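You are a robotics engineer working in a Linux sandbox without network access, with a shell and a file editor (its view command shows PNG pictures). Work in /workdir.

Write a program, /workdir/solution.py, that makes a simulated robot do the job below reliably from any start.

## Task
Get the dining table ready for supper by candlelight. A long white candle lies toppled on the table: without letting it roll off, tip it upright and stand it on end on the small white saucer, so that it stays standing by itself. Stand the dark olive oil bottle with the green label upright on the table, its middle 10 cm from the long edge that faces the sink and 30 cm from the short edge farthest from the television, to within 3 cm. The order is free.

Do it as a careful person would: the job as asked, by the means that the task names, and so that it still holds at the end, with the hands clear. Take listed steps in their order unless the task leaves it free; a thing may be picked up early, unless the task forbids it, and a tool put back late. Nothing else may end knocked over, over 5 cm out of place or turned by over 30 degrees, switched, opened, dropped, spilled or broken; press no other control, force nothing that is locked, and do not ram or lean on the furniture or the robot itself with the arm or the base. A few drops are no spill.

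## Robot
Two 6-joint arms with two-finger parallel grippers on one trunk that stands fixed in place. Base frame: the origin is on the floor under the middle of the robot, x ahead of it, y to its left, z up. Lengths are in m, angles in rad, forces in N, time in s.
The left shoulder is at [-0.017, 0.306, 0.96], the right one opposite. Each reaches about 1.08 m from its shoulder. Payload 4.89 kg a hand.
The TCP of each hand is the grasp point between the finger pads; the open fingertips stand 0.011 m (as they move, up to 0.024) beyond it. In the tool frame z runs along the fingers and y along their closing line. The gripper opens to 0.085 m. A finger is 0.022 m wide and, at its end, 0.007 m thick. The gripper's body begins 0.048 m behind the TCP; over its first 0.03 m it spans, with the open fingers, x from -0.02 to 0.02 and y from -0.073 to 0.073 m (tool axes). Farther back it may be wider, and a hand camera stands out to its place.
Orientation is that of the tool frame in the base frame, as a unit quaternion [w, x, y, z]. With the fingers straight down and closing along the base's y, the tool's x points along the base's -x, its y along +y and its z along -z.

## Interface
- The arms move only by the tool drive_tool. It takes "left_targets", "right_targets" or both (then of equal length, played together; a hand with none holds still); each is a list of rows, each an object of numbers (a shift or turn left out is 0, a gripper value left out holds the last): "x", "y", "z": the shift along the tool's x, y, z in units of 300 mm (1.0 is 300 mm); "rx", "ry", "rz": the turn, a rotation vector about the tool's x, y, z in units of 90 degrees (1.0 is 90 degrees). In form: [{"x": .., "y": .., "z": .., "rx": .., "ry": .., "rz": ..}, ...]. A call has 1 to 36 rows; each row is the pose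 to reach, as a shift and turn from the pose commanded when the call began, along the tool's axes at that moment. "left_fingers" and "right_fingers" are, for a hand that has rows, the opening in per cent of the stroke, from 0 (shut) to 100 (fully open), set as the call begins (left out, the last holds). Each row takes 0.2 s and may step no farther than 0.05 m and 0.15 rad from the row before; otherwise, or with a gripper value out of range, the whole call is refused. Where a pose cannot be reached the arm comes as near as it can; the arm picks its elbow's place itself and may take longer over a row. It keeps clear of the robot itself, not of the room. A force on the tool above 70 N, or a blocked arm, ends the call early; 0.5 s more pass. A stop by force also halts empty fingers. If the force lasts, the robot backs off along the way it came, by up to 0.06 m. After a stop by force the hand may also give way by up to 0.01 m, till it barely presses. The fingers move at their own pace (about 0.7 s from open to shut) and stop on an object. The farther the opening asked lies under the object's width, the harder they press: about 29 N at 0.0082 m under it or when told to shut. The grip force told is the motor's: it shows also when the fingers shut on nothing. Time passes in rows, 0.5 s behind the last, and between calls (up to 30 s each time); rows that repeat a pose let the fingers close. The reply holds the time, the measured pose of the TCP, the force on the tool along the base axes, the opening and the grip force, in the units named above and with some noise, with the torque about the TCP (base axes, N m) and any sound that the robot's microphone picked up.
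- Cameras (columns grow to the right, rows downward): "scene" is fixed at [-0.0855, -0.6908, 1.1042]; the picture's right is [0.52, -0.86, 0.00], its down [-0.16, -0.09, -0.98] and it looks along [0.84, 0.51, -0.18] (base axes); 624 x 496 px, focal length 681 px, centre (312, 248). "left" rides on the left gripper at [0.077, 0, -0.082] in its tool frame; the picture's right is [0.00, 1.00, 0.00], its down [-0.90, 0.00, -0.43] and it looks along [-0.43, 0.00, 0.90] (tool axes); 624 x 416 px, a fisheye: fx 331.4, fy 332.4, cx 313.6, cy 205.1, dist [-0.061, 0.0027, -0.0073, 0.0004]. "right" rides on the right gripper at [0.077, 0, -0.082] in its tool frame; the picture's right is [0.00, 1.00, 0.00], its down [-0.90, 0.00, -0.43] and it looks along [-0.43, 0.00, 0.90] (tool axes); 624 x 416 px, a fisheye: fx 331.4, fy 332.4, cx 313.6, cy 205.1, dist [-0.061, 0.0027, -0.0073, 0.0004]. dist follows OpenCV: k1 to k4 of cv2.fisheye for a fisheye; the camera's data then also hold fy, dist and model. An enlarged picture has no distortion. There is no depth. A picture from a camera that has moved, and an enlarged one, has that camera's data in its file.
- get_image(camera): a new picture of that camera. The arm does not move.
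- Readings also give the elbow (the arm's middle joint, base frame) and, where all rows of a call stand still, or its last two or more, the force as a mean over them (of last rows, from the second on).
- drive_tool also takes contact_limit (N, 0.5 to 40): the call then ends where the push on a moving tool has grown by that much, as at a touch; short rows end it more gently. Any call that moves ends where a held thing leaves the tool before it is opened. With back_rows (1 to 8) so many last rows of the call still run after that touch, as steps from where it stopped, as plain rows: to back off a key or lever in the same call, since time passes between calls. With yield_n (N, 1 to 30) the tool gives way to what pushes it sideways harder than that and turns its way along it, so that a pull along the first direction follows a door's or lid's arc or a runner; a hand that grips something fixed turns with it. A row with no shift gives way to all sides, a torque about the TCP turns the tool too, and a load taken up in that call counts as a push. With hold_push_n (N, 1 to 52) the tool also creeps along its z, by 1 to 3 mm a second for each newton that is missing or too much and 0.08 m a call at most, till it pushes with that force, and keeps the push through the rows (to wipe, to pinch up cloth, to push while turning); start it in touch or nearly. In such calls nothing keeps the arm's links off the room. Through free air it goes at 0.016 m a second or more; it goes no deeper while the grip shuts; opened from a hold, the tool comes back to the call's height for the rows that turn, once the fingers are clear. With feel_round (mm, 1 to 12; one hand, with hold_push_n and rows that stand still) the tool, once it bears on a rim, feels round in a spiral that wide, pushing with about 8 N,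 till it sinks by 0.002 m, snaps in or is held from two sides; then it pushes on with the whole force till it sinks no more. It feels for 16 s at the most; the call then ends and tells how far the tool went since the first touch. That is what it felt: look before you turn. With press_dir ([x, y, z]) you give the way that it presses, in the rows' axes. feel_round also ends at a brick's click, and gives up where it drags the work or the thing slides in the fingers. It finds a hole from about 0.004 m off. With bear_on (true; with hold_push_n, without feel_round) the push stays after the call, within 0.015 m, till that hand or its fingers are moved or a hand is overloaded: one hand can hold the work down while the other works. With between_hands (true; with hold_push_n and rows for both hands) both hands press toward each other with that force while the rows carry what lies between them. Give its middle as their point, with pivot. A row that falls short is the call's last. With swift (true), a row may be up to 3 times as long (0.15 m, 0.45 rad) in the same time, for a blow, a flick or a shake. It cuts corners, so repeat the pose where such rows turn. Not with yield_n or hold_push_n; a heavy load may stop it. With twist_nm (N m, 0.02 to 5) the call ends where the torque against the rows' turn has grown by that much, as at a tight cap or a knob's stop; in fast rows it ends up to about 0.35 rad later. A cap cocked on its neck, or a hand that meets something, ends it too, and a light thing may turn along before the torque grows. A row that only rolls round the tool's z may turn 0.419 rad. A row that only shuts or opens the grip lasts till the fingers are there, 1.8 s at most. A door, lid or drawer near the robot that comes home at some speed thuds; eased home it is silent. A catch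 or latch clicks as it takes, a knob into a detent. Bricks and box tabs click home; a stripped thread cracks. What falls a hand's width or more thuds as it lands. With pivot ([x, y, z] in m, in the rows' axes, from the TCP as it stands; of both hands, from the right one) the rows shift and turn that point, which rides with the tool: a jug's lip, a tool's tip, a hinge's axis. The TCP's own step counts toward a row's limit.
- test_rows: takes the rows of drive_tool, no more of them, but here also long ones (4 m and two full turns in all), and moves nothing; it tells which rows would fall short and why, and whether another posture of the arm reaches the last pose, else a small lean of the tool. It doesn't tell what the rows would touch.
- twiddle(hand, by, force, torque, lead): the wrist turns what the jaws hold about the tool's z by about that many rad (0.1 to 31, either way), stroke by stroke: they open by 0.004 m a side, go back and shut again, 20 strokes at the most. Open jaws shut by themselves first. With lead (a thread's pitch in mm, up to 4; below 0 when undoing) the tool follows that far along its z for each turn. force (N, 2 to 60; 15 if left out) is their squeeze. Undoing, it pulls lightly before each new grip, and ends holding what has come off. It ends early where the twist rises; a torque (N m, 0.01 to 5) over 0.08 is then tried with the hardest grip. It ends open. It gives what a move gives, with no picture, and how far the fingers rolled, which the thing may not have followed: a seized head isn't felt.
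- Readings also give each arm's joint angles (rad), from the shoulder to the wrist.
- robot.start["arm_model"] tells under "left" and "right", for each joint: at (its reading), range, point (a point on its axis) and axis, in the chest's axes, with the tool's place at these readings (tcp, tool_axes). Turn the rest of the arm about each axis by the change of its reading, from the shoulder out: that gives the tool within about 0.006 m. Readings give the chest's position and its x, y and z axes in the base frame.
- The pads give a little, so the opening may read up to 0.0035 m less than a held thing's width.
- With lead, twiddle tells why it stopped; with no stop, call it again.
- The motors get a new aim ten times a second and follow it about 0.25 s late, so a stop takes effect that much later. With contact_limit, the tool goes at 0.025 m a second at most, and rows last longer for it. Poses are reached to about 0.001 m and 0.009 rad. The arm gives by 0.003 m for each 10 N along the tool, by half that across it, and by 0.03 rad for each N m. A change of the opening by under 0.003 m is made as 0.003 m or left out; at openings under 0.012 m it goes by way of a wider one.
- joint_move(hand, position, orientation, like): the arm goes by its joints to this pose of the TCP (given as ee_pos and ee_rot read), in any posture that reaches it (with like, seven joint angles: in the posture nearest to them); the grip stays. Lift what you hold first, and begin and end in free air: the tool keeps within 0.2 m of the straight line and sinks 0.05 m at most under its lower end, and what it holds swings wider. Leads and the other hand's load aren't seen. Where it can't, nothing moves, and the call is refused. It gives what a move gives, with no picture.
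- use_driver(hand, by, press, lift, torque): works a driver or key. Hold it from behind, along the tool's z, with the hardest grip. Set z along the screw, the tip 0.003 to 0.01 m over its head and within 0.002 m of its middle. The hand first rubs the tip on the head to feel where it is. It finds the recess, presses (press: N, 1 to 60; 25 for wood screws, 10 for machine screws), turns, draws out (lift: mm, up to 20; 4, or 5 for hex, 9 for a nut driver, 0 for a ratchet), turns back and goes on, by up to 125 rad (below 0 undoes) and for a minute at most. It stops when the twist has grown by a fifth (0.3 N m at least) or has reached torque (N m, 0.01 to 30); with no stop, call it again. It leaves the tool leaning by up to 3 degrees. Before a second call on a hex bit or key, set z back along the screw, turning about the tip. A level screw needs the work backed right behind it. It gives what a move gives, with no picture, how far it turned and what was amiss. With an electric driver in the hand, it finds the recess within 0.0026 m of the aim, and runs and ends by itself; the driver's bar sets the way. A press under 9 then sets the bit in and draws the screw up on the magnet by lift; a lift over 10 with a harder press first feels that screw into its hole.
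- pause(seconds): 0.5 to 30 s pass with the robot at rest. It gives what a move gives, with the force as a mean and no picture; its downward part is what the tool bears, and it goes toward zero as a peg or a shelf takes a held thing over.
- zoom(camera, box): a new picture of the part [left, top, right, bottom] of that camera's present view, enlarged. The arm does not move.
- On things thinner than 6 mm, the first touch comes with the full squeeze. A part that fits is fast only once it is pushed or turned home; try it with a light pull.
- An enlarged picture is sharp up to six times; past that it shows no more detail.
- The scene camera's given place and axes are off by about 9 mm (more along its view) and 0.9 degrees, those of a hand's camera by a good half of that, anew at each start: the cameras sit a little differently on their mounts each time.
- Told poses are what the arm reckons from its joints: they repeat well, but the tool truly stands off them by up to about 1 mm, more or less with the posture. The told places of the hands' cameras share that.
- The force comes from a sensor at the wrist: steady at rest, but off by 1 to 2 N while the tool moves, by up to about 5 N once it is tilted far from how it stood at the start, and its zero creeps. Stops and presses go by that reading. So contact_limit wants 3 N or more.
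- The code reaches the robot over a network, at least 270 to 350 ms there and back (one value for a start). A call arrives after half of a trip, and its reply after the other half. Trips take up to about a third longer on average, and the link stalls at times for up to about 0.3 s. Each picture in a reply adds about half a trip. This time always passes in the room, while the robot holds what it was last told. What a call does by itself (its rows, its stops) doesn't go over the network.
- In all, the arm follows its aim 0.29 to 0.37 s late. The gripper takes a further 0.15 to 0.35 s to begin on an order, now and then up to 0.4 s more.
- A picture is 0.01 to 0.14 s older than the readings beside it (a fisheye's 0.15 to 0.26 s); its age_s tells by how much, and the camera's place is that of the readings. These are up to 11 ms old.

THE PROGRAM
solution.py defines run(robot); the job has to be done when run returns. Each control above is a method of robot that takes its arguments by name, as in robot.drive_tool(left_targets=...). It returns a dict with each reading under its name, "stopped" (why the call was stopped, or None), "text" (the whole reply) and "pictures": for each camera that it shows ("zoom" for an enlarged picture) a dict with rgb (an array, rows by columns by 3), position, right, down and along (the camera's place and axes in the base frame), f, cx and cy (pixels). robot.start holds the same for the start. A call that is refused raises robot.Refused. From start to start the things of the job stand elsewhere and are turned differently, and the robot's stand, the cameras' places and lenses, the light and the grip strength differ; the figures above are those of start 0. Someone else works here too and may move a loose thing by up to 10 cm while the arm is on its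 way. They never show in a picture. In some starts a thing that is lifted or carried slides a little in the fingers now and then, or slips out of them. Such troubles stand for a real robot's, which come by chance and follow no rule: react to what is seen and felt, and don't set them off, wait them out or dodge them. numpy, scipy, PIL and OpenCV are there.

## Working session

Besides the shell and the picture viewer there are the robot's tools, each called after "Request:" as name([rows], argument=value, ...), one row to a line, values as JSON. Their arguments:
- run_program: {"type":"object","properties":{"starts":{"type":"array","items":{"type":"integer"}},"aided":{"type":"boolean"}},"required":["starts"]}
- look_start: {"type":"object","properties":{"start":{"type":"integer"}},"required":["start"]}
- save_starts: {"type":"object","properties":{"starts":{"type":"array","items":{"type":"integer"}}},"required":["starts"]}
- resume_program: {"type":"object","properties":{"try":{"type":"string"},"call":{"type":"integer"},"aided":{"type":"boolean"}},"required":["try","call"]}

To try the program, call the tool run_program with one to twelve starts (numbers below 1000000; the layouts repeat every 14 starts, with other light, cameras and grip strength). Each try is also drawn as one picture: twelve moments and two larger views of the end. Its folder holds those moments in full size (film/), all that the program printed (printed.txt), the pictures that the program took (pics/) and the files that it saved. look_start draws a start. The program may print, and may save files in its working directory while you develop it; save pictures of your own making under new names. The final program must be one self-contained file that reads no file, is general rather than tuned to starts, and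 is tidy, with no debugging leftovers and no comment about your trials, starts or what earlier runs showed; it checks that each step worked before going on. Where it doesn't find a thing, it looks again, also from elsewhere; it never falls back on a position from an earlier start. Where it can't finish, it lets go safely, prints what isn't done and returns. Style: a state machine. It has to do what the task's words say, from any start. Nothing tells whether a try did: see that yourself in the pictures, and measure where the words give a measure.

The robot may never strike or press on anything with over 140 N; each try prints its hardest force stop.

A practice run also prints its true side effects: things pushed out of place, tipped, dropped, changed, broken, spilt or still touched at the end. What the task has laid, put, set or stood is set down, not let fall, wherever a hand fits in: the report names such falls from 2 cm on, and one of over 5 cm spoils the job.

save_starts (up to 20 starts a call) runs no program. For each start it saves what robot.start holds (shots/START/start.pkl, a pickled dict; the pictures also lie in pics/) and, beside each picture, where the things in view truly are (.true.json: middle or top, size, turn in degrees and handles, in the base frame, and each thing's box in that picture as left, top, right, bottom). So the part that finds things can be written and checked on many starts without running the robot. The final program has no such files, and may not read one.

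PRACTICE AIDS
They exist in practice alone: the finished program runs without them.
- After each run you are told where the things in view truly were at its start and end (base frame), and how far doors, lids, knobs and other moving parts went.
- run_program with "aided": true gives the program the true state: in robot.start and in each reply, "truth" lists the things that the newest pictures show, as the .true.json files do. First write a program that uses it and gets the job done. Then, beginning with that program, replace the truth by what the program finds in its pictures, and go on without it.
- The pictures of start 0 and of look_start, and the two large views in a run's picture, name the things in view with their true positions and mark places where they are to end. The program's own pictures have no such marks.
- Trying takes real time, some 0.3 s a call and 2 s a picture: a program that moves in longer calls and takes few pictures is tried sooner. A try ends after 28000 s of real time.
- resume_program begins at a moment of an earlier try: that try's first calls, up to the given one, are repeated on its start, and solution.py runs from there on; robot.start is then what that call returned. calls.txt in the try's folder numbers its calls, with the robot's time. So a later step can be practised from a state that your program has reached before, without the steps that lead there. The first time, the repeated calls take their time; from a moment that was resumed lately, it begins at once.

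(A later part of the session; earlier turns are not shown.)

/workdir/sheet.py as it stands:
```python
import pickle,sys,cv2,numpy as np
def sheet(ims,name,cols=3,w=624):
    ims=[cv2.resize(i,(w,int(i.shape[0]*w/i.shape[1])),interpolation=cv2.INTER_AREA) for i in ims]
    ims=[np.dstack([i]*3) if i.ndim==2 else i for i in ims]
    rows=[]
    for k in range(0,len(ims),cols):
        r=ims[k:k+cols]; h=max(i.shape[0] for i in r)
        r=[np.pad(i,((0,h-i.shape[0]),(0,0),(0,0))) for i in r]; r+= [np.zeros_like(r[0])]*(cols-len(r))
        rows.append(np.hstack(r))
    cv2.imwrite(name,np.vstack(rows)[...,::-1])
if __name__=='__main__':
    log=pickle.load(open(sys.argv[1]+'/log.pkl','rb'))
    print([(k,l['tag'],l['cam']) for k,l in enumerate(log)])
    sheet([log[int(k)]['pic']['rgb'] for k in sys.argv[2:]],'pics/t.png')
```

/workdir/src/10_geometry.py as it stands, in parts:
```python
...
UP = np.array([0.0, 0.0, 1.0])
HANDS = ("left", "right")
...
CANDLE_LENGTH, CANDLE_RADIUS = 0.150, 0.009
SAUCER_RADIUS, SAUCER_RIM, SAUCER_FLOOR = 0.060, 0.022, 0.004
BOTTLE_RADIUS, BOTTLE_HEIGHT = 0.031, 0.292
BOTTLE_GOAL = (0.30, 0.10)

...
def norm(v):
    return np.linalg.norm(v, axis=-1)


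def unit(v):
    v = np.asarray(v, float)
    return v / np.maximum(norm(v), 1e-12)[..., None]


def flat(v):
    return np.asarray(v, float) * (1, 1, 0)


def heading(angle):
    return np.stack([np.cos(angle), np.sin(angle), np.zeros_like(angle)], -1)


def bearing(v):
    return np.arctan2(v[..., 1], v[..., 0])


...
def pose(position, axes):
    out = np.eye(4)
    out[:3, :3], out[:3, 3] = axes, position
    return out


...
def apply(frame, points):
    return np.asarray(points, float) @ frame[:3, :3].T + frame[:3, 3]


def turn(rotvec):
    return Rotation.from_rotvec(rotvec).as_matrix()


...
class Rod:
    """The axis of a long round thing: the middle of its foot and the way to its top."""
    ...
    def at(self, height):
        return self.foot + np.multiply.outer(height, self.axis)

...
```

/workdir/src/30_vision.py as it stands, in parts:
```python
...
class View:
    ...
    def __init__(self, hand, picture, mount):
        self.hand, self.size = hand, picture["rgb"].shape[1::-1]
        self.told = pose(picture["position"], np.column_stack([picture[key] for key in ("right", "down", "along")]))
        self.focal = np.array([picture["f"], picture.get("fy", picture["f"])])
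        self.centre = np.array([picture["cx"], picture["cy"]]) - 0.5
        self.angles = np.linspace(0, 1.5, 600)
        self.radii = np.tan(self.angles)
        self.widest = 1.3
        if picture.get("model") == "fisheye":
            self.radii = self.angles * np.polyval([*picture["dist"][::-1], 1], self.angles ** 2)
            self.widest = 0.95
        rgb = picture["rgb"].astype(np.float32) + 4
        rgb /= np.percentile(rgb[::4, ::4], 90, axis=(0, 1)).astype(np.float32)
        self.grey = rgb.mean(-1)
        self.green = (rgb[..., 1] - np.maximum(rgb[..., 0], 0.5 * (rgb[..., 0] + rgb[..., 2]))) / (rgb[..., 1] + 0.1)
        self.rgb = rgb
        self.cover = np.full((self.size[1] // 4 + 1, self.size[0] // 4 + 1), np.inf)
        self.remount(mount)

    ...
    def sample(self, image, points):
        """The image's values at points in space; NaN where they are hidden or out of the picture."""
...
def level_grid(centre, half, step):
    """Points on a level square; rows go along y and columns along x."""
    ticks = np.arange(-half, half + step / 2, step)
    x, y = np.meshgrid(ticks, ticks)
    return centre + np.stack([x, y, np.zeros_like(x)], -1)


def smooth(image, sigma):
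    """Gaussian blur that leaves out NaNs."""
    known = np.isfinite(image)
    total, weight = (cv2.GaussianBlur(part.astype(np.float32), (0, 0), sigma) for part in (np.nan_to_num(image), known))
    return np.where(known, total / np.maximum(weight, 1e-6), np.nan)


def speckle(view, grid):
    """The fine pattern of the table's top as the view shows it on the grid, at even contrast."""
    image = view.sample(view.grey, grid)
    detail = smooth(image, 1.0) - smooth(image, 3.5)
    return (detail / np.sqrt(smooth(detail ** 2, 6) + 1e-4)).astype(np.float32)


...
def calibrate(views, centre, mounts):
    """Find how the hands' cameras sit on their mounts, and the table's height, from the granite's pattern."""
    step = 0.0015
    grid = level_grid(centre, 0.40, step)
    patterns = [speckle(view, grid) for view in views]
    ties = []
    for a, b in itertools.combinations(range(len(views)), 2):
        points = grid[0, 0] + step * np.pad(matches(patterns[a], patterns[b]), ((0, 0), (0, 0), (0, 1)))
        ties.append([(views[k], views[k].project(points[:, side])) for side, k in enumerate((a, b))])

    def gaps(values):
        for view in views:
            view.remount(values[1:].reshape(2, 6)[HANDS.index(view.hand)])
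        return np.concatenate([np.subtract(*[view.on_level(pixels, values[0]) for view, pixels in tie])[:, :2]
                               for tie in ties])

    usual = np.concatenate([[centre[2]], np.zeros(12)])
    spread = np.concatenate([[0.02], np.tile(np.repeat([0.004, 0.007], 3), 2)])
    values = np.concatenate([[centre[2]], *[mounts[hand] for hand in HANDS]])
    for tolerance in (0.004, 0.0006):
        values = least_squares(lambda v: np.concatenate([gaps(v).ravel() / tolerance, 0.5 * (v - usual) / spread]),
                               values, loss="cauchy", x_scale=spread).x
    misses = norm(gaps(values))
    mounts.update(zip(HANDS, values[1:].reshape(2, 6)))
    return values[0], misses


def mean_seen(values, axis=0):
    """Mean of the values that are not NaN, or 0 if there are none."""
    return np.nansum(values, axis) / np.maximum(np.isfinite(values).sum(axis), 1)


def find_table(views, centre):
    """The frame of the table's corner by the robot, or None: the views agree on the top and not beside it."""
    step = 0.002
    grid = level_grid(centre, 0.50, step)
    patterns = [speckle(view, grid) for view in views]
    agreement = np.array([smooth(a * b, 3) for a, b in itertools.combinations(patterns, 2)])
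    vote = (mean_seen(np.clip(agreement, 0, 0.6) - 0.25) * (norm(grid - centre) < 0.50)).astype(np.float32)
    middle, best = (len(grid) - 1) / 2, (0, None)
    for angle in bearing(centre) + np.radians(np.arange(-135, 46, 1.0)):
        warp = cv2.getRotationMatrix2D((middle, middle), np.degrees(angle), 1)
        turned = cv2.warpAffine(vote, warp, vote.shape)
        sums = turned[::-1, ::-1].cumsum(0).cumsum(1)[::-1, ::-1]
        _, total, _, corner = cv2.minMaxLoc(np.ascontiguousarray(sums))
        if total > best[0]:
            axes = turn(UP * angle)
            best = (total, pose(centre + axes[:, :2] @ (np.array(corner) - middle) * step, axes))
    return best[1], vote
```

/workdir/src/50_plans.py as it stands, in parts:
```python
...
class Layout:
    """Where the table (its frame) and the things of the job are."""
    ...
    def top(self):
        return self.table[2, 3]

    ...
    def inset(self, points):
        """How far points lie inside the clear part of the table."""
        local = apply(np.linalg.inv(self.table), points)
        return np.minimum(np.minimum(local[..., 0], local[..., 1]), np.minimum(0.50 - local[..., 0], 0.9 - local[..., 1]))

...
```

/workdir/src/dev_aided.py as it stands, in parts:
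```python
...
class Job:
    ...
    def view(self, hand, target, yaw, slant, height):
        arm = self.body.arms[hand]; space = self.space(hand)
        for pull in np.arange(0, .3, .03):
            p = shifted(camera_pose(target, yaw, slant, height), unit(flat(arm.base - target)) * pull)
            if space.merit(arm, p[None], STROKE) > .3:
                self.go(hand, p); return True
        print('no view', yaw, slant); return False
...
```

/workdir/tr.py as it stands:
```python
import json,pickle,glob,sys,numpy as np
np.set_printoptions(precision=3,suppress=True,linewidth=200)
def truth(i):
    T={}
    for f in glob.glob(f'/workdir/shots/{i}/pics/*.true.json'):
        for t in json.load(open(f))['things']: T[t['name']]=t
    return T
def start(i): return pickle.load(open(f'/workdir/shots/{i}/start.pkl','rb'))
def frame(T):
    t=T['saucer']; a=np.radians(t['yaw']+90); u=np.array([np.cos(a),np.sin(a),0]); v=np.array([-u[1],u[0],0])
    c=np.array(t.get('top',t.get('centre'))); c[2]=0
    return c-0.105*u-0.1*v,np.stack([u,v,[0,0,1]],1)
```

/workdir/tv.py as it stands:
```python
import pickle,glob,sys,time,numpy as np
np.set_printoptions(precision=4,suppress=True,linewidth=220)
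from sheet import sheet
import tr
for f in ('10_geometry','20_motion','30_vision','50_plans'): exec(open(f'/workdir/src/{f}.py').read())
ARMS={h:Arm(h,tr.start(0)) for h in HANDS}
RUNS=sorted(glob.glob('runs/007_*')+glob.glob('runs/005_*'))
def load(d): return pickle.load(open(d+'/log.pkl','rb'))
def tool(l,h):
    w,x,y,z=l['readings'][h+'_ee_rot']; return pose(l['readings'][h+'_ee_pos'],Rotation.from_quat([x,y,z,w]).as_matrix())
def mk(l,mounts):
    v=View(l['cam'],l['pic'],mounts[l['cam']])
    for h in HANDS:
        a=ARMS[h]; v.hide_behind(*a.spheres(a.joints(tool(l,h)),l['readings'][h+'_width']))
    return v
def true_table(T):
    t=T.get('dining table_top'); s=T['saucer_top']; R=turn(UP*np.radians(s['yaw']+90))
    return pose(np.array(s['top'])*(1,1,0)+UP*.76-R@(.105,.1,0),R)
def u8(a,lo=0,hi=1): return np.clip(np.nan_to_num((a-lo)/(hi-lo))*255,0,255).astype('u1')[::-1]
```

View /workdir/pics/t.png

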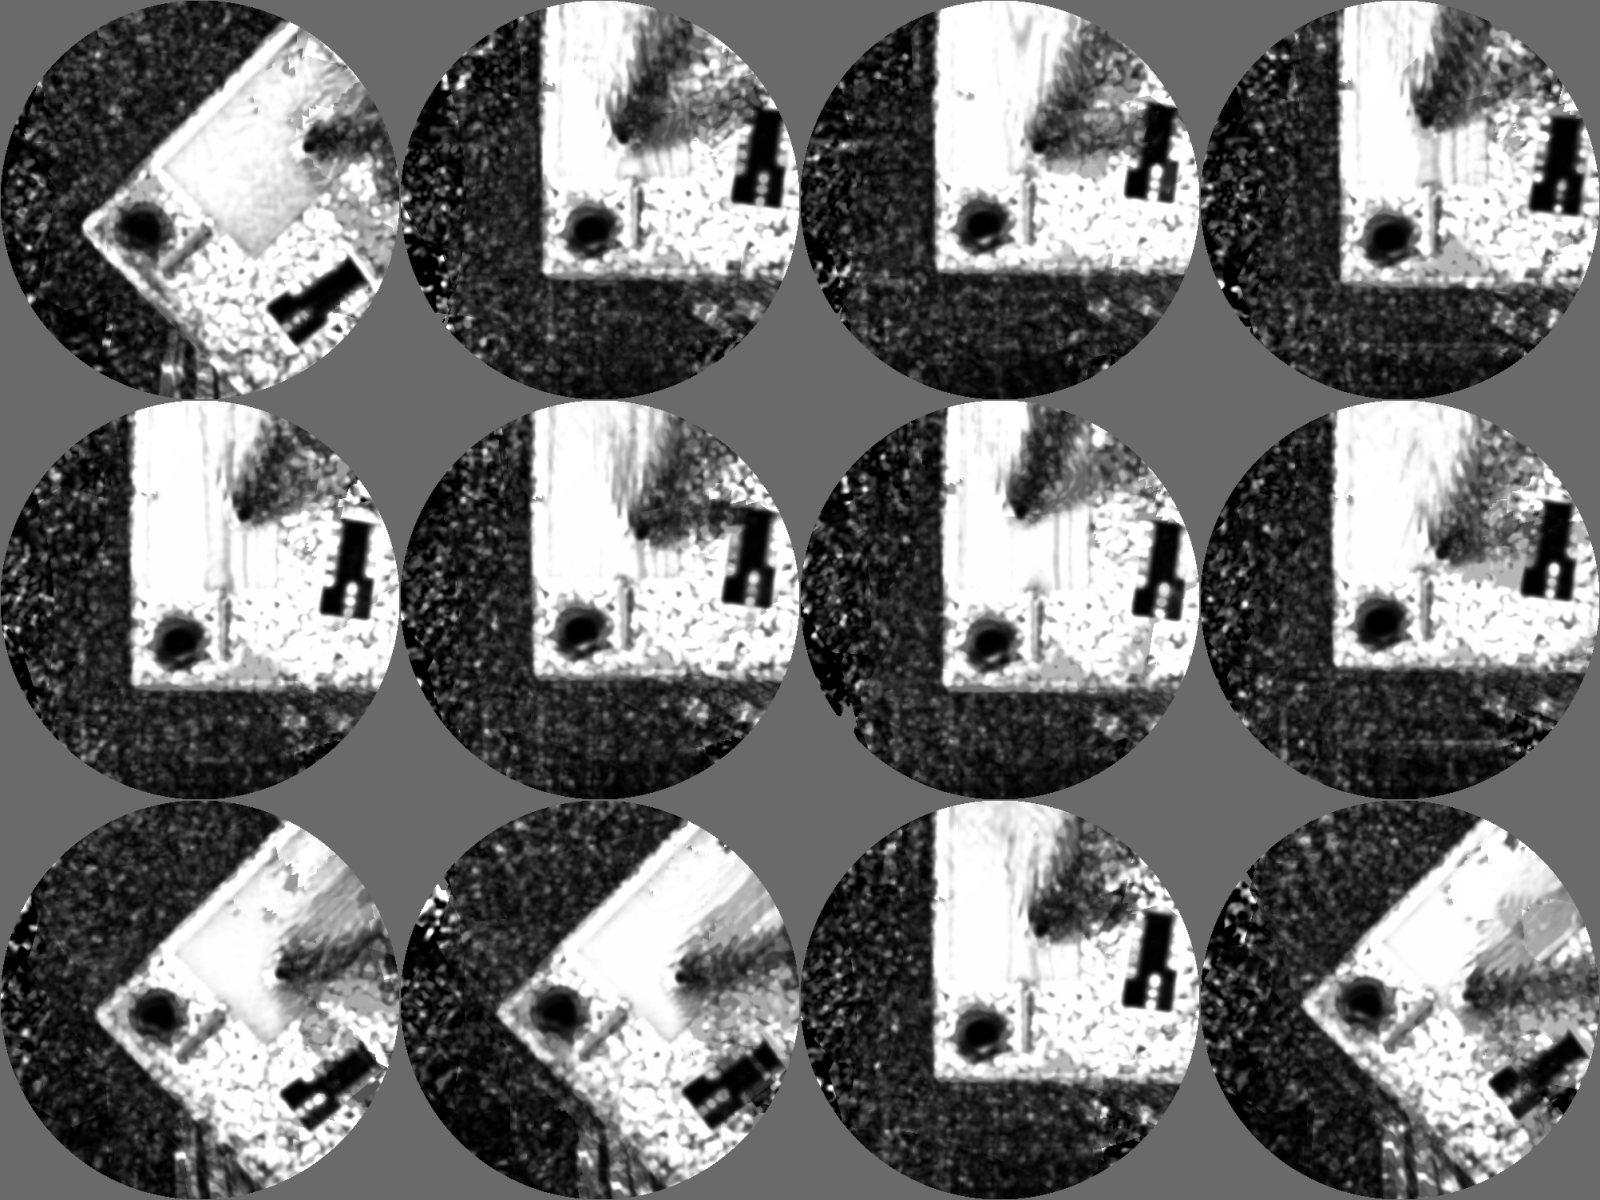

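```bash
cd /workdir && python - <<'EOF'
s=open('src/30_vision.py').read()
s=s[:s.index('def find_table')]
s=s.replace('''        self.green = (rgb[..., 1] - np.maximum(rgb[..., 0], 0.5 * (rgb[..., 0] + rgb[..., 2]))) / (rgb[..., 1] + 0.1)
        self.rgb = rgb
''','''        self.dark = 1 - np.sqrt(self.grey)
        self.green = (rgb[..., 1] - rgb[..., [0, 2]].max(-1)) / (rgb[..., 1] + 0.1)
''')
s=s.replace("grid = level_grid(centre, 0.40, step)\n    patterns = [speckle(view, grid) for view in views]\n    ties","grid = level_grid(centre, 0.48, step)\n    patterns = [speckle(view, grid) for view in views]\n    ties")
s+='''def narrow_down(score, count, rounds):
    """Search the cube from -1 to 1 on ever finer grids; `score` rates many tries at a given spacing."""
    ticks = np.linspace(-1, 1, 9 if count < 4 else 5)
    offsets, best, reach = np.array(list(itertools.product(ticks, repeat=count))), np.zeros(count), 1.0
    for _ in range(rounds):
        tries = best + reach * offsets
        best = tries[np.argmax(score(tries, reach * (ticks[1] - ticks[0])))]
        reach *= 1.5 * (ticks[1] - ticks[0])
    return best


def contrast(view, image, points, outward, gap):
    """By how much the image is higher inside an outline than outside, for each stretch of its points."""
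    probe = outward * np.maximum(gap, 1.2 * norm(points - view.eye) / view.focal[0])[..., None]
    return np.mean(view.sample(image, points - probe) - view.sample(image, points + probe), -1)


def find_table(views, centre):
    """The frame of the table's corner by the robot, or None: the views agree on the top and not beside it."""
    step = 0.002
    grid = level_grid(centre, 0.56, step)
    patterns = [speckle(view, grid) for view in views]
    agreement = np.array([smooth(a * b, 3) for a, b in itertools.combinations(patterns, 2)])
    vote = (mean_seen(np.clip(agreement, 0, 0.6) - 0.25) * (norm(grid - centre) < 0.56)).astype(np.float32)
    middle, area, rough = (len(grid) - 1) / 2, 0.06, None
    for angle in bearing(centre) + np.radians(np.arange(-110, 31, 1.0)):
        turned = cv2.warpAffine(vote, cv2.getRotationMatrix2D((middle, middle), np.degrees(angle), 1), vote.shape)
        sums = turned[::-1, ::-1].cumsum(0).cumsum(1)[::-1, ::-1] * step ** 2 / 0.35
        _, total, _, corner = cv2.minMaxLoc(np.ascontiguousarray(sums))
        if total > area:
            axes = turn(UP * angle)
            area, rough = total, pose(centre + axes[:, :2] @ ((np.array(corner) - middle) * step + 0.01), axes)
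    return rough


def fit_table(views, rough):
    """Set the frame on the table's two edges, as seen from over the top. None where the edges don't show."""
    span = np.array([0.024, 0.024, 0.06])
    stretches = np.linspace(0.02, 0.50, 96).reshape(12, 8, 1)

    def edges(tries, gap):
        corners = apply(rough, flat(tries * span))[:, None, None]
        u = heading(bearing(rough[:3, 0]) + tries[:, 2] * span[2])[:, None, None]
        for side, (along, inward) in enumerate(((np.cross(UP, u), u), (u, np.cross(UP, u)))):
            above = [view for view in views if apply(np.linalg.inv(rough), view.eye)[side] > 0] or views
            steps = [contrast(view, view.grey, corners + stretches * along, -inward, gap) for view in above]
            yield mean_seen(np.clip(np.concatenate(steps, 1), -0.1, 0.4), 1)

    best = narrow_down(lambda tries, spacing: sum(edges(tries, 0.002 + 0.02 * spacing)), 3, 4)
    if min(edges(best[None], 0.004)) < 0.08:
        return None
    return rough @ pose(flat(best * span), turn(UP * best[2] * span[2]))
'''
open('src/30_vision.py','w').write(s)
EOF
cat > t1.py <<'EOF'
from tv import *
cal=pickle.load(open('cal.pkl','rb')); ims=[]
def err(F,T):
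    if F is None: return None
    E=np.linalg.inv(T)@F; return str((1000*E[:3,3]).round(1))+' %.2f'%np.degrees(bearing(E[:3,0]))
for d in RUNS:
    log=load(d); top,M,c=cal[d]
    ls=[l for l in log if l['tag'] in('overview','watch','survey') and l['cam']!='scene']
    views=[mk(l,M) for l in ls]; t=time.time();T=true_table(ls[-1]['truth'])
    F=find_table(views,flat(c)+UP*top); G=fit_table(views,F)
    M0={h:np.zeros(6) for h in HANDS}; c0=np.array([.85,0,.76]); top0,miss=calibrate(views[:2],c0,M0)
    F0=find_table(views[:2],flat(c0)+UP*top0); G0=F0 if F0 is None else fit_table(views[:2],F0)
    print(d[5:],err(F,T),err(G,T),'| pair',len(miss),err(F0,T),err(G0,T),'%.1fs'%(time.time()-t))
EOF
python t1.py | cut -c1-250
```

```text
005_start0 [-1. -6. -0.] -0.21 [ 3.5 -4.5 -0. ] 0.18 | pair 25 [ -9.6 -28.4   2.3] -1.00 [-0.  -8.6  2.3] -0.08 3.4s
005_start1 [-1.2 -4.1 -0.7] -0.28 [ 3.9 -6.2 -0.7] 0.18 | pair 62 [-3.5 10.5 -0.3] -1.00 [ 2.3 -9.1 -0.3] -0.00 3.0s
005_start10 [-2.1  0.9 -0.9] -0.58 [ 5.  -4.7 -0.9] 0.11 | pair 60 [-1.6  2.5 10.4] -1.00 [  1.9 -13.   10.4] -0.39 2.7s
005_start11 [-0.6 -7.3 -3.6] 0.33 [ 3.3 -5.1 -3.6] 0.14 | pair 63 [7.5 2.7 2. ] -2.00 [ 12.5 -10.8   2. ] -0.56 2.7s
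005_start12 [ 0.2 -2.8 -0.7] 0.05 [ 3.3 -4.  -0.7] 0.12 | pair 66 [ 2.1 12.9 -1.4] -2.00 [ 9.4 -5.7 -1.4] -0.31 2.6s
005_start3 [-2.8 -0.1 -1.6] -0.30 [ 3.4 -5.  -1.6] 0.27 | pair 62 [-1.   4.  -0.5] 0.00 [-1.5 -7.2 -0.5] -0.08 2.7s
005_start4 [-0.3 -4.  -3.5] 0.04 [ 2.5 -4.2 -3.5] 0.12 | pair 61 [-9.   6.  14.9] 0.00 [-8.7 -8.3 14.9] 0.05 2.9s
005_start5 [-0.7  1.9 -0.5] -0.58 [ 4.  -5.3 -0.5] -0.01 | pair 78 None None 2.8s
005_start6 [-4.1 -5.3 -2.5] -0.45 [ 3.1 -6.  -2.5] 0.31 | pair 56 [-19.3  -0.6   3.8] -2.00 [-3.2 -5.4  3.8] -0.25 2.8s
005_start7 [-0.2 -3.4  0.9] -0.12 [ 4.  -2.9  0.9] 0.25 | pair 44 [-24.2   3.8  14.1] -2.00 [-4.9 -1.6 14.1] 0.50 2.8s
005_start8 [ 1.5 -3.6  0.5] 0.09 [ 4.  -5.3  0.5] 0.12 | pair 71 [-1.  2. -3.] 0.00 [ 0.4 -8.  -3. ] 0.20 2.9s
005_start9 [-2.1 -6.7  0.1] -0.17 [ 3.9 -5.7  0.1] 0.34 | pair 26 [-20.    0.5   3.9] -1.00 [-5.8 -1.5  3.9] 0.51 3.1s
007_start12 [ 0.2 -2.8 -0.7] 0.05 [ 3.2 -4.  -0.7] 0.17 | pair 65 [ 4.5  8.4 -1.6] -1.00 [ 8.5 -5.7 -1.6] -0.26 2.8s
007_start13 [-2.1 -2.5 -0.5] -0.43 [ 3.6 -4.6 -0.5] -0.03 | pair 48 [ -4.3 -32.4   4.6] 4.00 [ -9.2 -10.2   4.6] 0.29 2.6s
007_start15 [-1.2 -2.1 -0.1] -0.28 [ 4.8 -5.3 -0.1] 0.05 | pair 49 [-3.5 10.5 -4.4] -1.00 [ 3.2 -4.5 -4.4] 0.12 2.8s
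007_start16 [-2.4 -5.6 -1.4] -0.33 [ 3.4 -4.6 -1.4] 0.16 | pair 47 [-18.1  -3.5  11.1] -1.00 [-6.1 -3.9 11.1] 0.15 2.8s
007_start20 [-4.1 -5.3  0. ] -0.45 [ 2.2 -5.2  0. ] 0.35 | pair 48 [-23.6 -10.5   8. ] -2.00 [ -7.4 -13.4   8. ] -0.38 2.9s
007_start21 [-2.2 -5.4 -1.6] -0.12 [ 4.  -4.3 -1.6] 0.36 | pair 41 [-12.1  -5.6  -4.3] -1.00 [ 0.7 -8.5 -4.3] 0.28 3.2s
007_start25 [-0.6 -3.3 -3.5] 0.33 [ 2.2 -3.5 -3.5] 0.15 | pair 65 [-2.7  4.5  4.5] -1.00 [-0.  -8.7  4.5] -0.58 3.1s
007_start28 [-1.  -4.   0.3] -0.21 [ 3.4 -1.7  0.3] 0.04 | pair 45 [-17.1  -2.2   6.9] -1.00 [-7.3  0.7  6.9] 0.03 3.3s
007_start4 [-0.3 -4.  -3.3] 0.04 [ 2.6 -4.3 -3.3] 0.13 | pair 61 [-9.   8.  13.7] 0.00 [-8.5 -7.3 13.7] 0.08 2.9s
007_start9 [-2.1 -6.7 -0.1] -0.17 [ 4.2 -5.3 -0.1] 0.34 | pair 28 [-18.    0.5   4.1] -1.00 [-5.7 -0.7  4.1] 0.44 3.0s
```

```bash
cd /workdir && cat > src/40_things.py <<'EOF'


# ------------------------------------------------------------------ finding the things

def side_contrast(view, image, feet, axes, heights, radius, gap):
    """Contrast along both flanks of round things, for each thing and each row of `heights`."""
    axes = axes[:, None, None]
    middles = feet[:, None, None] + heights[..., None] * axes
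    across = np.cross(axes, middles - view.eye)
    flank = radius / np.sqrt(np.maximum(1 - (radius / norm(across)) ** 2, 0.1))[..., None]
    return np.concatenate([contrast(view, image, middles + flank * way, way, gap)
                           for way in (unit(across), -unit(across))], 1)


def rim_contrast(view, image, middles, outward, radius, gap, whole=False):
    """Contrast along the rim of an end that faces `outward`: all round, or where it bounds the thing's outline."""
    middles, outward = middles[:, None, None], outward[:, None, None]
    sideways = unit(np.cross(outward, middles - view.eye))
    facing = np.where(np.sum((view.eye - middles) * outward, -1, keepdims=True) > 0, 1, -1)
    angles = np.linspace(0, 2 * np.pi, 72, endpoint=False).reshape(12, 6, 1) if whole else np.linspace(-1, 1, 10).reshape(2, 5, 1)
    spokes = facing * np.cos(angles) * np.cross(sideways, outward) + np.sin(angles) * sideways
    points = middles + radius * spokes
    normals = unit(np.cross(np.cross(outward, spokes), points - view.eye))
    normals *= np.sign(np.sum(normals * (spokes + (not whole) * outward), -1, keepdims=True))
    return contrast(view, image, points, normals, gap)


def stretches(low, high, count):
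    return np.linspace(low, high, 6 * count).reshape(count, 6)


def candle_edges(view, feet, axes, gap):
    return np.concatenate([
        side_contrast(view, view.grey, feet, axes, stretches(0.003, CANDLE_LENGTH - 0.003, 8), CANDLE_RADIUS, gap),
        rim_contrast(view, view.grey, feet, -axes, CANDLE_RADIUS, gap),
        rim_contrast(view, view.grey, feet + CANDLE_LENGTH * axes, axes, CANDLE_RADIUS, gap)], 1)


def saucer_edges(view, feet, axes, gap):
    return rim_contrast(view, view.grey, feet + SAUCER_RIM * axes, axes, SAUCER_RADIUS, gap, whole=True)


def bottle_edges(view, feet, axes, gap):
    body = np.concatenate([stretches(0.008, LABEL[0] - 0.005, 2), stretches(LABEL[1] + 0.005, 0.200, 2)])
    return np.concatenate([
        side_contrast(view, view.green, feet, axes, stretches(LABEL[0] + 0.003, LABEL[1] - 0.003, 4), BOTTLE_RADIUS, gap),
        side_contrast(view, view.dark, feet, axes, body, BOTTLE_RADIUS, gap),
        rim_contrast(view, view.dark, feet, -axes, BOTTLE_RADIUS, gap)], 1)


def fit_rod(views, edges, rod, shifts, turns=(), pivot=0.0, backlit=0.0):
    """Move a rod within the given shifts and turns till its outline lies on the pictures' edges.

    Edges of the opposite sign count with the weight `backlit`. Returns the rod, and the share of the
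    outline in sight that shows an edge.
    """
    shifts, turns = np.reshape(shifts, (-1, 3)), np.reshape(turns, (-1, 3))

    def placed(tries):
        axes = Rotation.from_rotvec(tries[:, len(shifts):] @ turns).apply(rod.axis)
        return rod.at(pivot) + tries[:, :len(shifts)] @ shifts - pivot * axes, axes

    def strength(tries, gap):
        steps = np.concatenate([edges(view, *placed(tries), gap) for view in views], 1)
        return np.maximum(steps, -backlit * steps)

    def score(tries, spacing):
        steps = strength(tries, min(0.7 * spacing * norm(shifts).max(), 0.006))
        return mean_seen(steps / (steps + 0.25), 1)

    best = narrow_down(score, len(shifts) + len(turns), 5)[None]
    steps = strength(best, 0.0015)
    return Rod(*(part[0] for part in placed(best))), np.sum(steps > 0.08) / max(np.isfinite(steps).sum(), 8)


def filtered(image, kernel):
    """Mean of an image under a kernel; NaN where most of that is out of sight."""
    kernel = (kernel / kernel.sum()).astype(np.float32)
    total, weight = (cv2.filter2D(part.astype(np.float32), -1, kernel, borderType=cv2.BORDER_CONSTANT)
                     for part in (np.nan_to_num(image), np.isfinite(image)))
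    return np.where(weight > 0.5, total / np.maximum(weight, 0.5), np.nan)


def peaks(scores, count, apart):
    """Indices of the highest scores that lie some cells apart in the last two dimensions."""
    scores, out = scores.copy(), []
    for _ in range(count):
        index = np.unravel_index(np.argmax(scores), scores.shape)
        out.append(index)
        scores[..., max(index[-2] - apart, 0):index[-2] + apart, max(index[-1] - apart, 0):index[-1] + apart] = -np.inf
    return out


def consensus(scores):
    """Mean over the views that show a place, in which a lone view counts less."""
    return np.nansum(scores, 0) / (np.isfinite(scores).sum(0) + 0.5)


LEVEL = np.eye(3)[:2]


def best_seen(fits, least):
    rod, support = max(fits, key=lambda fit: fit[1])
    return rod if support >= least else None


def find_saucer(views, grid, allowed):
    """A white disc of the saucer's size."""
    step = grid[0, 1, 0] - grid[0, 0, 0]
    radius = norm(level_grid(np.zeros(3), 0.075, step))
    scores = []
    for view in views:
        image = view.sample(view.grey, grid + UP * SAUCER_RIM)
        inner = filtered(cv2.erode(np.nan_to_num(image, nan=9), np.ones((3, 3))) + 0 * image, abs(radius - 0.04) < 0.016)
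        scores.append(inner - filtered(image, abs(radius - SAUCER_RADIUS - 0.008) < 0.005))
    guesses = [Rod(grid[index], UP) for index in peaks(np.where(allowed, consensus(scores), -1), 3, 15)]
    return best_seen([fit_rod(views, saucer_edges, guess, 0.012 * LEVEL) for guess in guesses], 0.0)


def find_standing_bottle(views, grid, allowed):
    """A dark column with a green band."""
    def column(view):
        label = mean_seen([view.sample(view.green, grid + UP * height) for height in np.linspace(*LABEL, 6)[1:-1]])
        body = [view.sample(view.dark, grid + UP * height) for height in (0.01, 0.03, 0.05, 0.17, 0.20, 0.23)]
        return smooth(np.clip(label, 0, 0.25) * 4 * np.clip(mean_seen(body), 0, 0.7) + 0 * body[1], 3)

    scores = np.where(allowed, consensus([column(view) for view in views]), -1)
    guesses = [Rod(grid[index], UP) for index in peaks(scores, 2, 15)]
    return best_seen([fit_rod(views, bottle_edges, guess, 0.03 * LEVEL) for guess in guesses], 0.0)


def find_lying_candle(views, grid, allowed):
    """A white bar of the candle's size; either end may come out as its foot."""
    step = grid[0, 1, 0] - grid[0, 0, 0]
    offsets = level_grid(np.zeros(3), CANDLE_LENGTH / 2, step)
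    images = [view.sample(view.grey, grid + UP * CANDLE_RADIUS) for view in views]
    angles, scores = np.radians(np.arange(0, 180, 6.0)), []
    for angle in angles:
        along, across = offsets @ heading(angle), offsets @ heading(angle + np.pi / 2)
        bars = [(abs(along) < CANDLE_LENGTH / 2) & (abs(across - side) < 0.004) for side in (0, -0.016, 0.016)]
        responses = [[filtered(image, bar) for bar in bars] for image in images]
        scores.append(consensus([middle - np.maximum(left, right) for middle, left, right in responses]))
    fits = []
    for index, *place in peaks(np.where(allowed, scores, -1), 3, 10):
        axis = heading(angles[index])
        guess = Rod(grid[tuple(place)] + UP * CANDLE_RADIUS - axis * CANDLE_LENGTH / 2, axis)
        fits.append(fit_lying_candle(views, guess))
    return best_seen(fits, 0.0)


def fit_lying_candle(views, guess):
    shifts = [0.016 * guess.axis, 0.010 * np.cross(UP, guess.axis)]
    return fit_rod(views, candle_edges, guess, shifts, 0.12 * UP, CANDLE_LENGTH / 2)
EOF
sed -i 's/^BOTTLE_GOAL = /LABEL = (0.068, 0.140)\nBOTTLE_GOAL = /' src/10_geometry.py
sed -i "s/'30_vision','50_plans'/'30_vision','40_things','50_plans'/" tv.py
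sed -i "s/R@(.105,.1,0)/R@(.1,.1,0)/" tv.py
cat > t1.py <<'EOF'
from tv import *
cal=pickle.load(open('cal.pkl','rb')); ims=[]
def best_seen(fits,least):
    f=sorted(fits,key=lambda f:-f[1]); SUP.append([round(x[1],2) for x in fits]); return f[0][0]
for d in RUNS:
    log=load(d); top,M,c=cal[d]; SUP=[]
    ls=[l for l in log if l['tag'] in('watch','survey')]; TT=ls[-1]['truth']
    views=[mk(l,M) for l in ls]; t=time.time();T=true_table(TT); T[2,3]=top; L=Layout(T)
    grid=level_grid(apply(T,(.25,.35,0)),.48,.003); ok=L.inset(grid)>0
    s=find_saucer(views,grid,ok); t1=time.time(); b=find_standing_bottle(views,grid,ok);t2=time.time(); k=find_lying_candle(views,grid,ok); t3=time.time()
    e=lambda a,b:(1000*(a-b)@T[:3,:3])[:2].round(1)
    print(d[5:],e(s.foot,TT['saucer_top']['top']),e(b.foot,TT['olive oil bottle']['centre']),e(k.at(.075),TT['candle']['centre']),np.degrees(np.arcsin(k.axis@T[:3,0])).round(1),[[float(x) for x in s] for s in SUP],'%.1f %.1f %.1f'%(t1-t,t2-t1,t3-t2))
EOF
python t1.py | cut -c1-250
```

```text
005_start0 [0.2 0.4] [1.4 2. ] [ 0.9 -0.7] -0.0 [] 0.4 1.2 8.2
005_start1 [-0.2 -1.2] [ 2.3 -0.1] [-206.2  313.7] -0.8 [] 0.4 1.1 8.1
005_start10 [ 1.  -0.6] [3. 0.] [ 1.9 -1. ] -0.2 [] 0.4 1.0 8.4
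005_start11 [-0.3 -0.1] [3.4 2. ] [-206.3  352.8] -0.1 [] 0.4 1.1 8.5
005_start12 [-0.5  0.2] [1.6 0.6] [-209.   352.9] -2.0 [] 0.5 1.1 8.5
005_start3 [-0.3  0. ] [1.9 1.6] [-206.2  220.4] -0.4 [] 0.4 1.0 8.3
005_start4 [-1.3  0.1] [1.1 2.1] [-206.6  352.6] -0.1 [] 0.4 1.0 8.4
005_start5 [ 0.3 -1.2] [ 1.7 -0.8] [-204.  342.] 0.2 [] 0.4 1.0 7.4
005_start6 [-1.2 -1.3] [ 0.9 -0.2] [-0.6 -1.8] -0.1 [] 0.3 0.8 7.4
005_start7 [0.4 1.4] [1.7 3. ] [1.2 1.3] -0.1 [] 0.4 0.9 7.9
005_start8 [ 0.  -1.1] [ 1.4 -0.2] [-205.7  257. ] 0.3 [] 0.4 1.0 7.8
005_start9 [ 0.1 -0.8] [-1.5 -0.2] [ 1.  -0.4] -0.3 [] 0.4 1.1 8.1
007_start12 [-0.9  0.1] [0.9 0.4] [-208.7  352.9] -1.4 [] 0.4 1.2 8.3
007_start13 [ 0.4 -0.4] [ 3.  -0.1] [-204.1  313.3] -0.3 [] 0.4 1.1 8.6
007_start15 [ 0.7 -0.4] [ 3.1 -0.3] [-204.6  312.6] -0.2 [] 0.5 1.1 8.2
007_start16 [-0.  -0.1] [1.7 0. ] [ 0.9 -0.7] 0.1 [] 0.4 1.0 7.8
007_start20 [-1.4 -0.4] [0.9 2.6] [-0.1 -0.6] -0.0 [] 0.4 1.1 8.5
007_start21 [-0.   0.7] [0.3 1.2] [0.5 0.2] -0.2 [] 0.5 1.1 8.4
007_start25 [-1.7  0.9] [1.5 2.7] [-206.5  345. ] 0.1 [] 0.4 1.2 8.5
007_start28 [-0.2  2. ] [1.6 0.8] [0.2 0.3] 0.2 [] 0.4 1.1 8.2
007_start4 [-1.4  0.1] [0.5 1.8] [-206.5  228.4] 0.1 [] 0.4 1.0 8.1
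007_start9 [ 0.2 -0.7] [-1.6 -0.1] [ 0.7 -0.9] -0.3 [] 0.4 1.1 8.0
```

```bash
cd /workdir && python - <<'EOF'
s=open('src/40_things.py').read()
s=s[:s.index('def filtered')]
s+='''def fit_standing(views, edges, foot, reach):
    return fit_rod(views, edges, Rod(foot, UP), reach * np.eye(3)[:2])


def fit_lying_candle(views, guess):
    shifts = [0.016 * guess.axis, 0.010 * np.cross(UP, guess.axis)]
    return fit_rod(views, candle_edges, guess, shifts, 0.12 * UP, CANDLE_LENGTH / 2)


def filtered(image, kernel):
    return cv2.filter2D(image.astype(np.float32), -1, (kernel / kernel.sum()).astype(np.float32))


def peaks(scores, least, count=3, apart=12):
    """Indices of the highest scores that lie some cells apart in the last two dimensions."""
    scores = scores.copy()
    for _ in range(count):
        *_, row, column = index = np.unravel_index(np.argmax(scores), scores.shape)
        if scores[index] < least:
            return
        PEAK.append(round(float(scores[index]), 2))
        yield index
        scores[..., max(row - apart, 0):row + apart, max(column - apart, 0):column + apart] = -np.inf

PEAK = []
def first_sure(fits, least=0.6):
    fits = list(fits); PEAK.append([round(float(f[1]), 2) for f in fits])
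    return next((rod for rod, support in fits if support >= least), None)


def whiteness(views, grid):
    """How bright the grid's points are, and how bright the darkest specks round them."""
    images = np.array([view.sample(view.grey, grid) for view in views])
    with_specks = [cv2.erode(np.nan_to_num(image, nan=9), np.ones((3, 3))) + 0 * image for image in images]
    return mean_seen(images), mean_seen(with_specks)


def find_saucer(views, grid, allowed):
    """A plain white disc of the saucer's size."""
    radius = norm(level_grid(np.zeros(3), 0.075, GRID_STEP))
    bright, plain = whiteness(views, grid + UP * SAUCER_RIM)
    scores = filtered(plain, abs(radius - 0.04) < 0.016) - filtered(bright, abs(radius - SAUCER_RADIUS - 0.008) < 0.005)
    return first_sure(fit_standing(views, saucer_edges, grid[index], 0.015) for index in peaks(scores * allowed, 0.03))


def find_standing_bottle(views, grid, allowed):
    """A dark column with a green band."""
    def shade(image, heights):
        return mean_seen([view.sample(getattr(view, image), grid + UP * height) for view in views for height in heights])

    band = np.clip(4 * shade("green", np.linspace(*LABEL, 5)[1:-1]), 0, 1)
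    scores = smooth(band * shade("dark", (0.015, 0.045, 0.17, 0.21)), 3)
    return first_sure(fit_standing(views, bottle_edges, grid[index], 0.03) for index in peaks(scores * allowed, 0.1))


def find_lying_candle(views, grid, allowed):
    """A plain white bar of the candle's size; either end may come out as its foot."""
    offsets = level_grid(np.zeros(3), CANDLE_LENGTH / 2 + 0.021, GRID_STEP)
    bright, plain = whiteness(views, grid + UP * CANDLE_RADIUS)
    axes, scores = heading(np.radians(np.arange(0, 180, 5.0))), []
    for axis in axes:
        beyond, across = abs(offsets @ axis) - CANDLE_LENGTH / 2, offsets @ np.cross(UP, axis)
        middle, left, right = ((beyond < 0) & (abs(across - side) < 0.004) for side in (0, -0.016, 0.016))
        ends = (abs(beyond - 0.012) < 0.008) & (abs(across) < 0.006)
        scores.append(filtered(plain, middle) - np.max([filtered(bright, part) for part in (left, right, ends)], 0))
    guesses = (Rod(grid[row, column] + UP * CANDLE_RADIUS - axes[k] * CANDLE_LENGTH / 2, axes[k])
               for k, row, column in peaks(np.array(scores) * allowed, 0.01))
    return first_sure(fit_lying_candle(views, guess) for guess in guesses)
'''
s=s.replace("finding the things\n","finding the things\n\nGRID_STEP = 0.003\n\n")
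open('src/40_things.py','w').write(s)
EOF
cat > t1.py <<'EOF'
from tv import *
cal=pickle.load(open('cal.pkl','rb')); ims=[]
for d in RUNS:
    log=load(d); top,M,c=cal[d]; PEAK.clear()
    ls=[l for l in log if l['tag'] in('watch','survey')]; TT=ls[-1]['truth']
    views=[mk(l,M) for l in ls]; t=time.time();T=true_table(TT); T[2,3]=top; L=Layout(T)
    grid=level_grid(apply(T,(.25,.35,0)),.48,.003); ok=L.inset(grid)>0
    s=find_saucer(views,grid,ok); t1=time.time(); b=find_standing_bottle(views,grid,ok);t2=time.time(); k=find_lying_candle(views,grid,ok); t3=time.time()
    e=lambda a,b:(1000*(a-b)@T[:3,:3])[:2].round(1)
    print(d[5:],e(s.foot,TT['saucer_top']['top']),e(b.foot,TT['olive oil bottle']['centre']),k and e(k.at(.075),TT['candle']['centre']),k and np.degrees(np.arcsin(k.axis@T[:3,0])).round(1),PEAK,'%.1f %.1f %.1f'%(t1-t,t2-t1,t3-t2))
EOF
python t1.py | cut -c1-250
```

```text
005_start0 [0.2 0.4] [1.4 1.8] [ 0.9 -0.7] 0.0 [0.32, 0.11, 0.09, [0.8, 0.45, 0.46], 0.56, 0.32, 0.18, [0.61, 0.62, 0.62], 0.18, 0.07, 0.07, [0.86, 0.59, 0.6]] 0.4 1.1 4.2Traceback (most recent call last):
  File "/workdir/t1.py", line 10, in <module>
    print(d[5:],e(s.foot,TT['saucer_top']['top']),e(b.foot,TT['olive oil bottle']['centre']),k and e(k.at(.075),TT['candle']['centre']),k and np.degrees(np.arcsin(k.axis@T[:3,0])).round(1),PEAK,'%.1f %.1f %.1f'%(t1-t,t2-t1,t3-t2))
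                                                    ^^^^^^
AttributeError: 'NoneType' object has no attribute 'foot'
```

```bash
cd /workdir && cat > t2.py <<'EOF'
from tv import *
np.set_printoptions(precision=2)
cal=pickle.load(open('cal.pkl','rb')); ims=[]
for d in RUNS[:2]:
    log=load(d); top,M,c=cal[d]
    for l in log:
        if l['tag'] in('watch','survey','bottle approach'):
            v=mk(l,M); b=flat(l['truth']['olive oil bottle']['centre'])+UP*top
            r,s=fit_standing([v],bottle_edges,b+(.005,-.007,0),.03)
            print(l['tag'],(1000*(r.foot-b)).round(1),round(s,2),(100*bottle_edges(v,r.foot[None],UP[None],.0015)[0]).round())
            if d==RUNS[1]: ims+=[l['pic']['rgb'],u8(v.green,0,.5)[::-1],u8(v.dark,0,1)[::-1]]
sheet(ims[6:9]+ims[15:],'pics/t.png',3,500)
EOF
python t2.py
```

```text
watch [ 4.9 -7.   0. ] 1.0 [14. 15. 14. 12.  9. 12. 10.  8. 36. 35. 46. 53. 27. 20. 28. 30. 21. 36.]
survey [6.5 3.2 0. ] 0.56 [16. 20. 18. 14. -1.  4.  5.  4.  4.  5. 25.  5. 26. 23.  5. 12. 34. 35.]
survey [2.7 0.9 0. ] 0.67 [12. 21. 18. 14.  5.  8.  6.  6.  3.  5. 31. 24. 21.  8. 12. 15. 24. 31.]
survey [3.8 1.  0. ] 0.53 [  8.  10.   8.   8.   2.   5.   6.   6.   7. -14.  26.  36.  24.  12.   6.  nan  34.  32.]
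survey [5.1 2.1 0. ] 0.73 [nan nan nan nan  5.  5.  8. 12.  9. nan nan nan 20. 23. 17. 19. 34. 34.]
bottle approach [3.9 3.2 0. ] 0.69 [ 6. 12. 14. 13.  4. -2.  1.  9. 11.  8. 44. 38. 27. 23. 44. 36. nan nan]
bottle approach [-0.7 -0.7  0. ] 0.71 [12. 12. 13. 14. 13.  3. -0. 12. nan  8. 46. 32. nan 21. 37.  1. nan nan]
bottle approach [-0.2 -0.3  0. ] 0.64 [ 12.  14.  17.  16.  14.   4.  -1.  14.  nan   5.  30.   1.  nan  24.  23. -12.  nan  nan]
bottle approach [-0.6 -0.1  0. ] 0.83 [21. 25. 17. 16.  9.  5.  4. 12. nan nan 10. 29. nan nan 26. 36. nan nan]
watch [4.1 6.7 0. ] 0.72 [ 12.  11.  12.  11.   0.   5.   2.   3.  14.  24.  34.  35.  32.  21.  10. -12.  39.  34.]
survey [5.5 0.6 0. ] 0.72 [14. 14. 13.  9.  2.  2.  2.  3. 12. 24. 29. 34. 22.  4. 16. 22. 16. 31.]
survey [10.8 -3.   0. ] 0.06 [ 2.  3.  1. -0.  4.  4.  5.  5. -1. -2. nan nan  8.  7.  1.  1.  6. 18.]
survey [ 1.8 -0.7  0. ] 0.33 [  5.   3.   1.   1.  10.   5.   6.   9. -10. -11.  22.  32.   7. -12.   8.   2.  19.  15.]
survey [3.5 0.4 0. ] 0.44 [ 3.  5.  4.  2. 11. 12. 12.  9.  7. -5. 18. 21.  7.  1.  1. -2. 29. 16.]
bottle approach [4.7 3.3 0. ] 0.75 [15. 11. 12.  9.  5.  6.  5.  5. 21. 42. 28. 49. 25. 23. 38. 38. nan nan]
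bottle approach [1.7 0.7 0. ] 0.75 [18. 13. 12. 14.  4.  4.  4.  2. 13. 49. 17. 28. 23. 26. 37. 23. nan nan]
bottle approach [-0.6 -0.7  0. ] 0.64 [ 25.  25.  20.  15.   8.   3.   4.   3.  nan  46.  54.  28.  nan  24.  35. -20.  nan  nan]
bottle approach [-3.7 -5.2  0. ] 0.67 [32. 32. 25. 18.  1. -0.  1.  3. nan nan 19. 62. nan nan 22. 49. nan nan]
```

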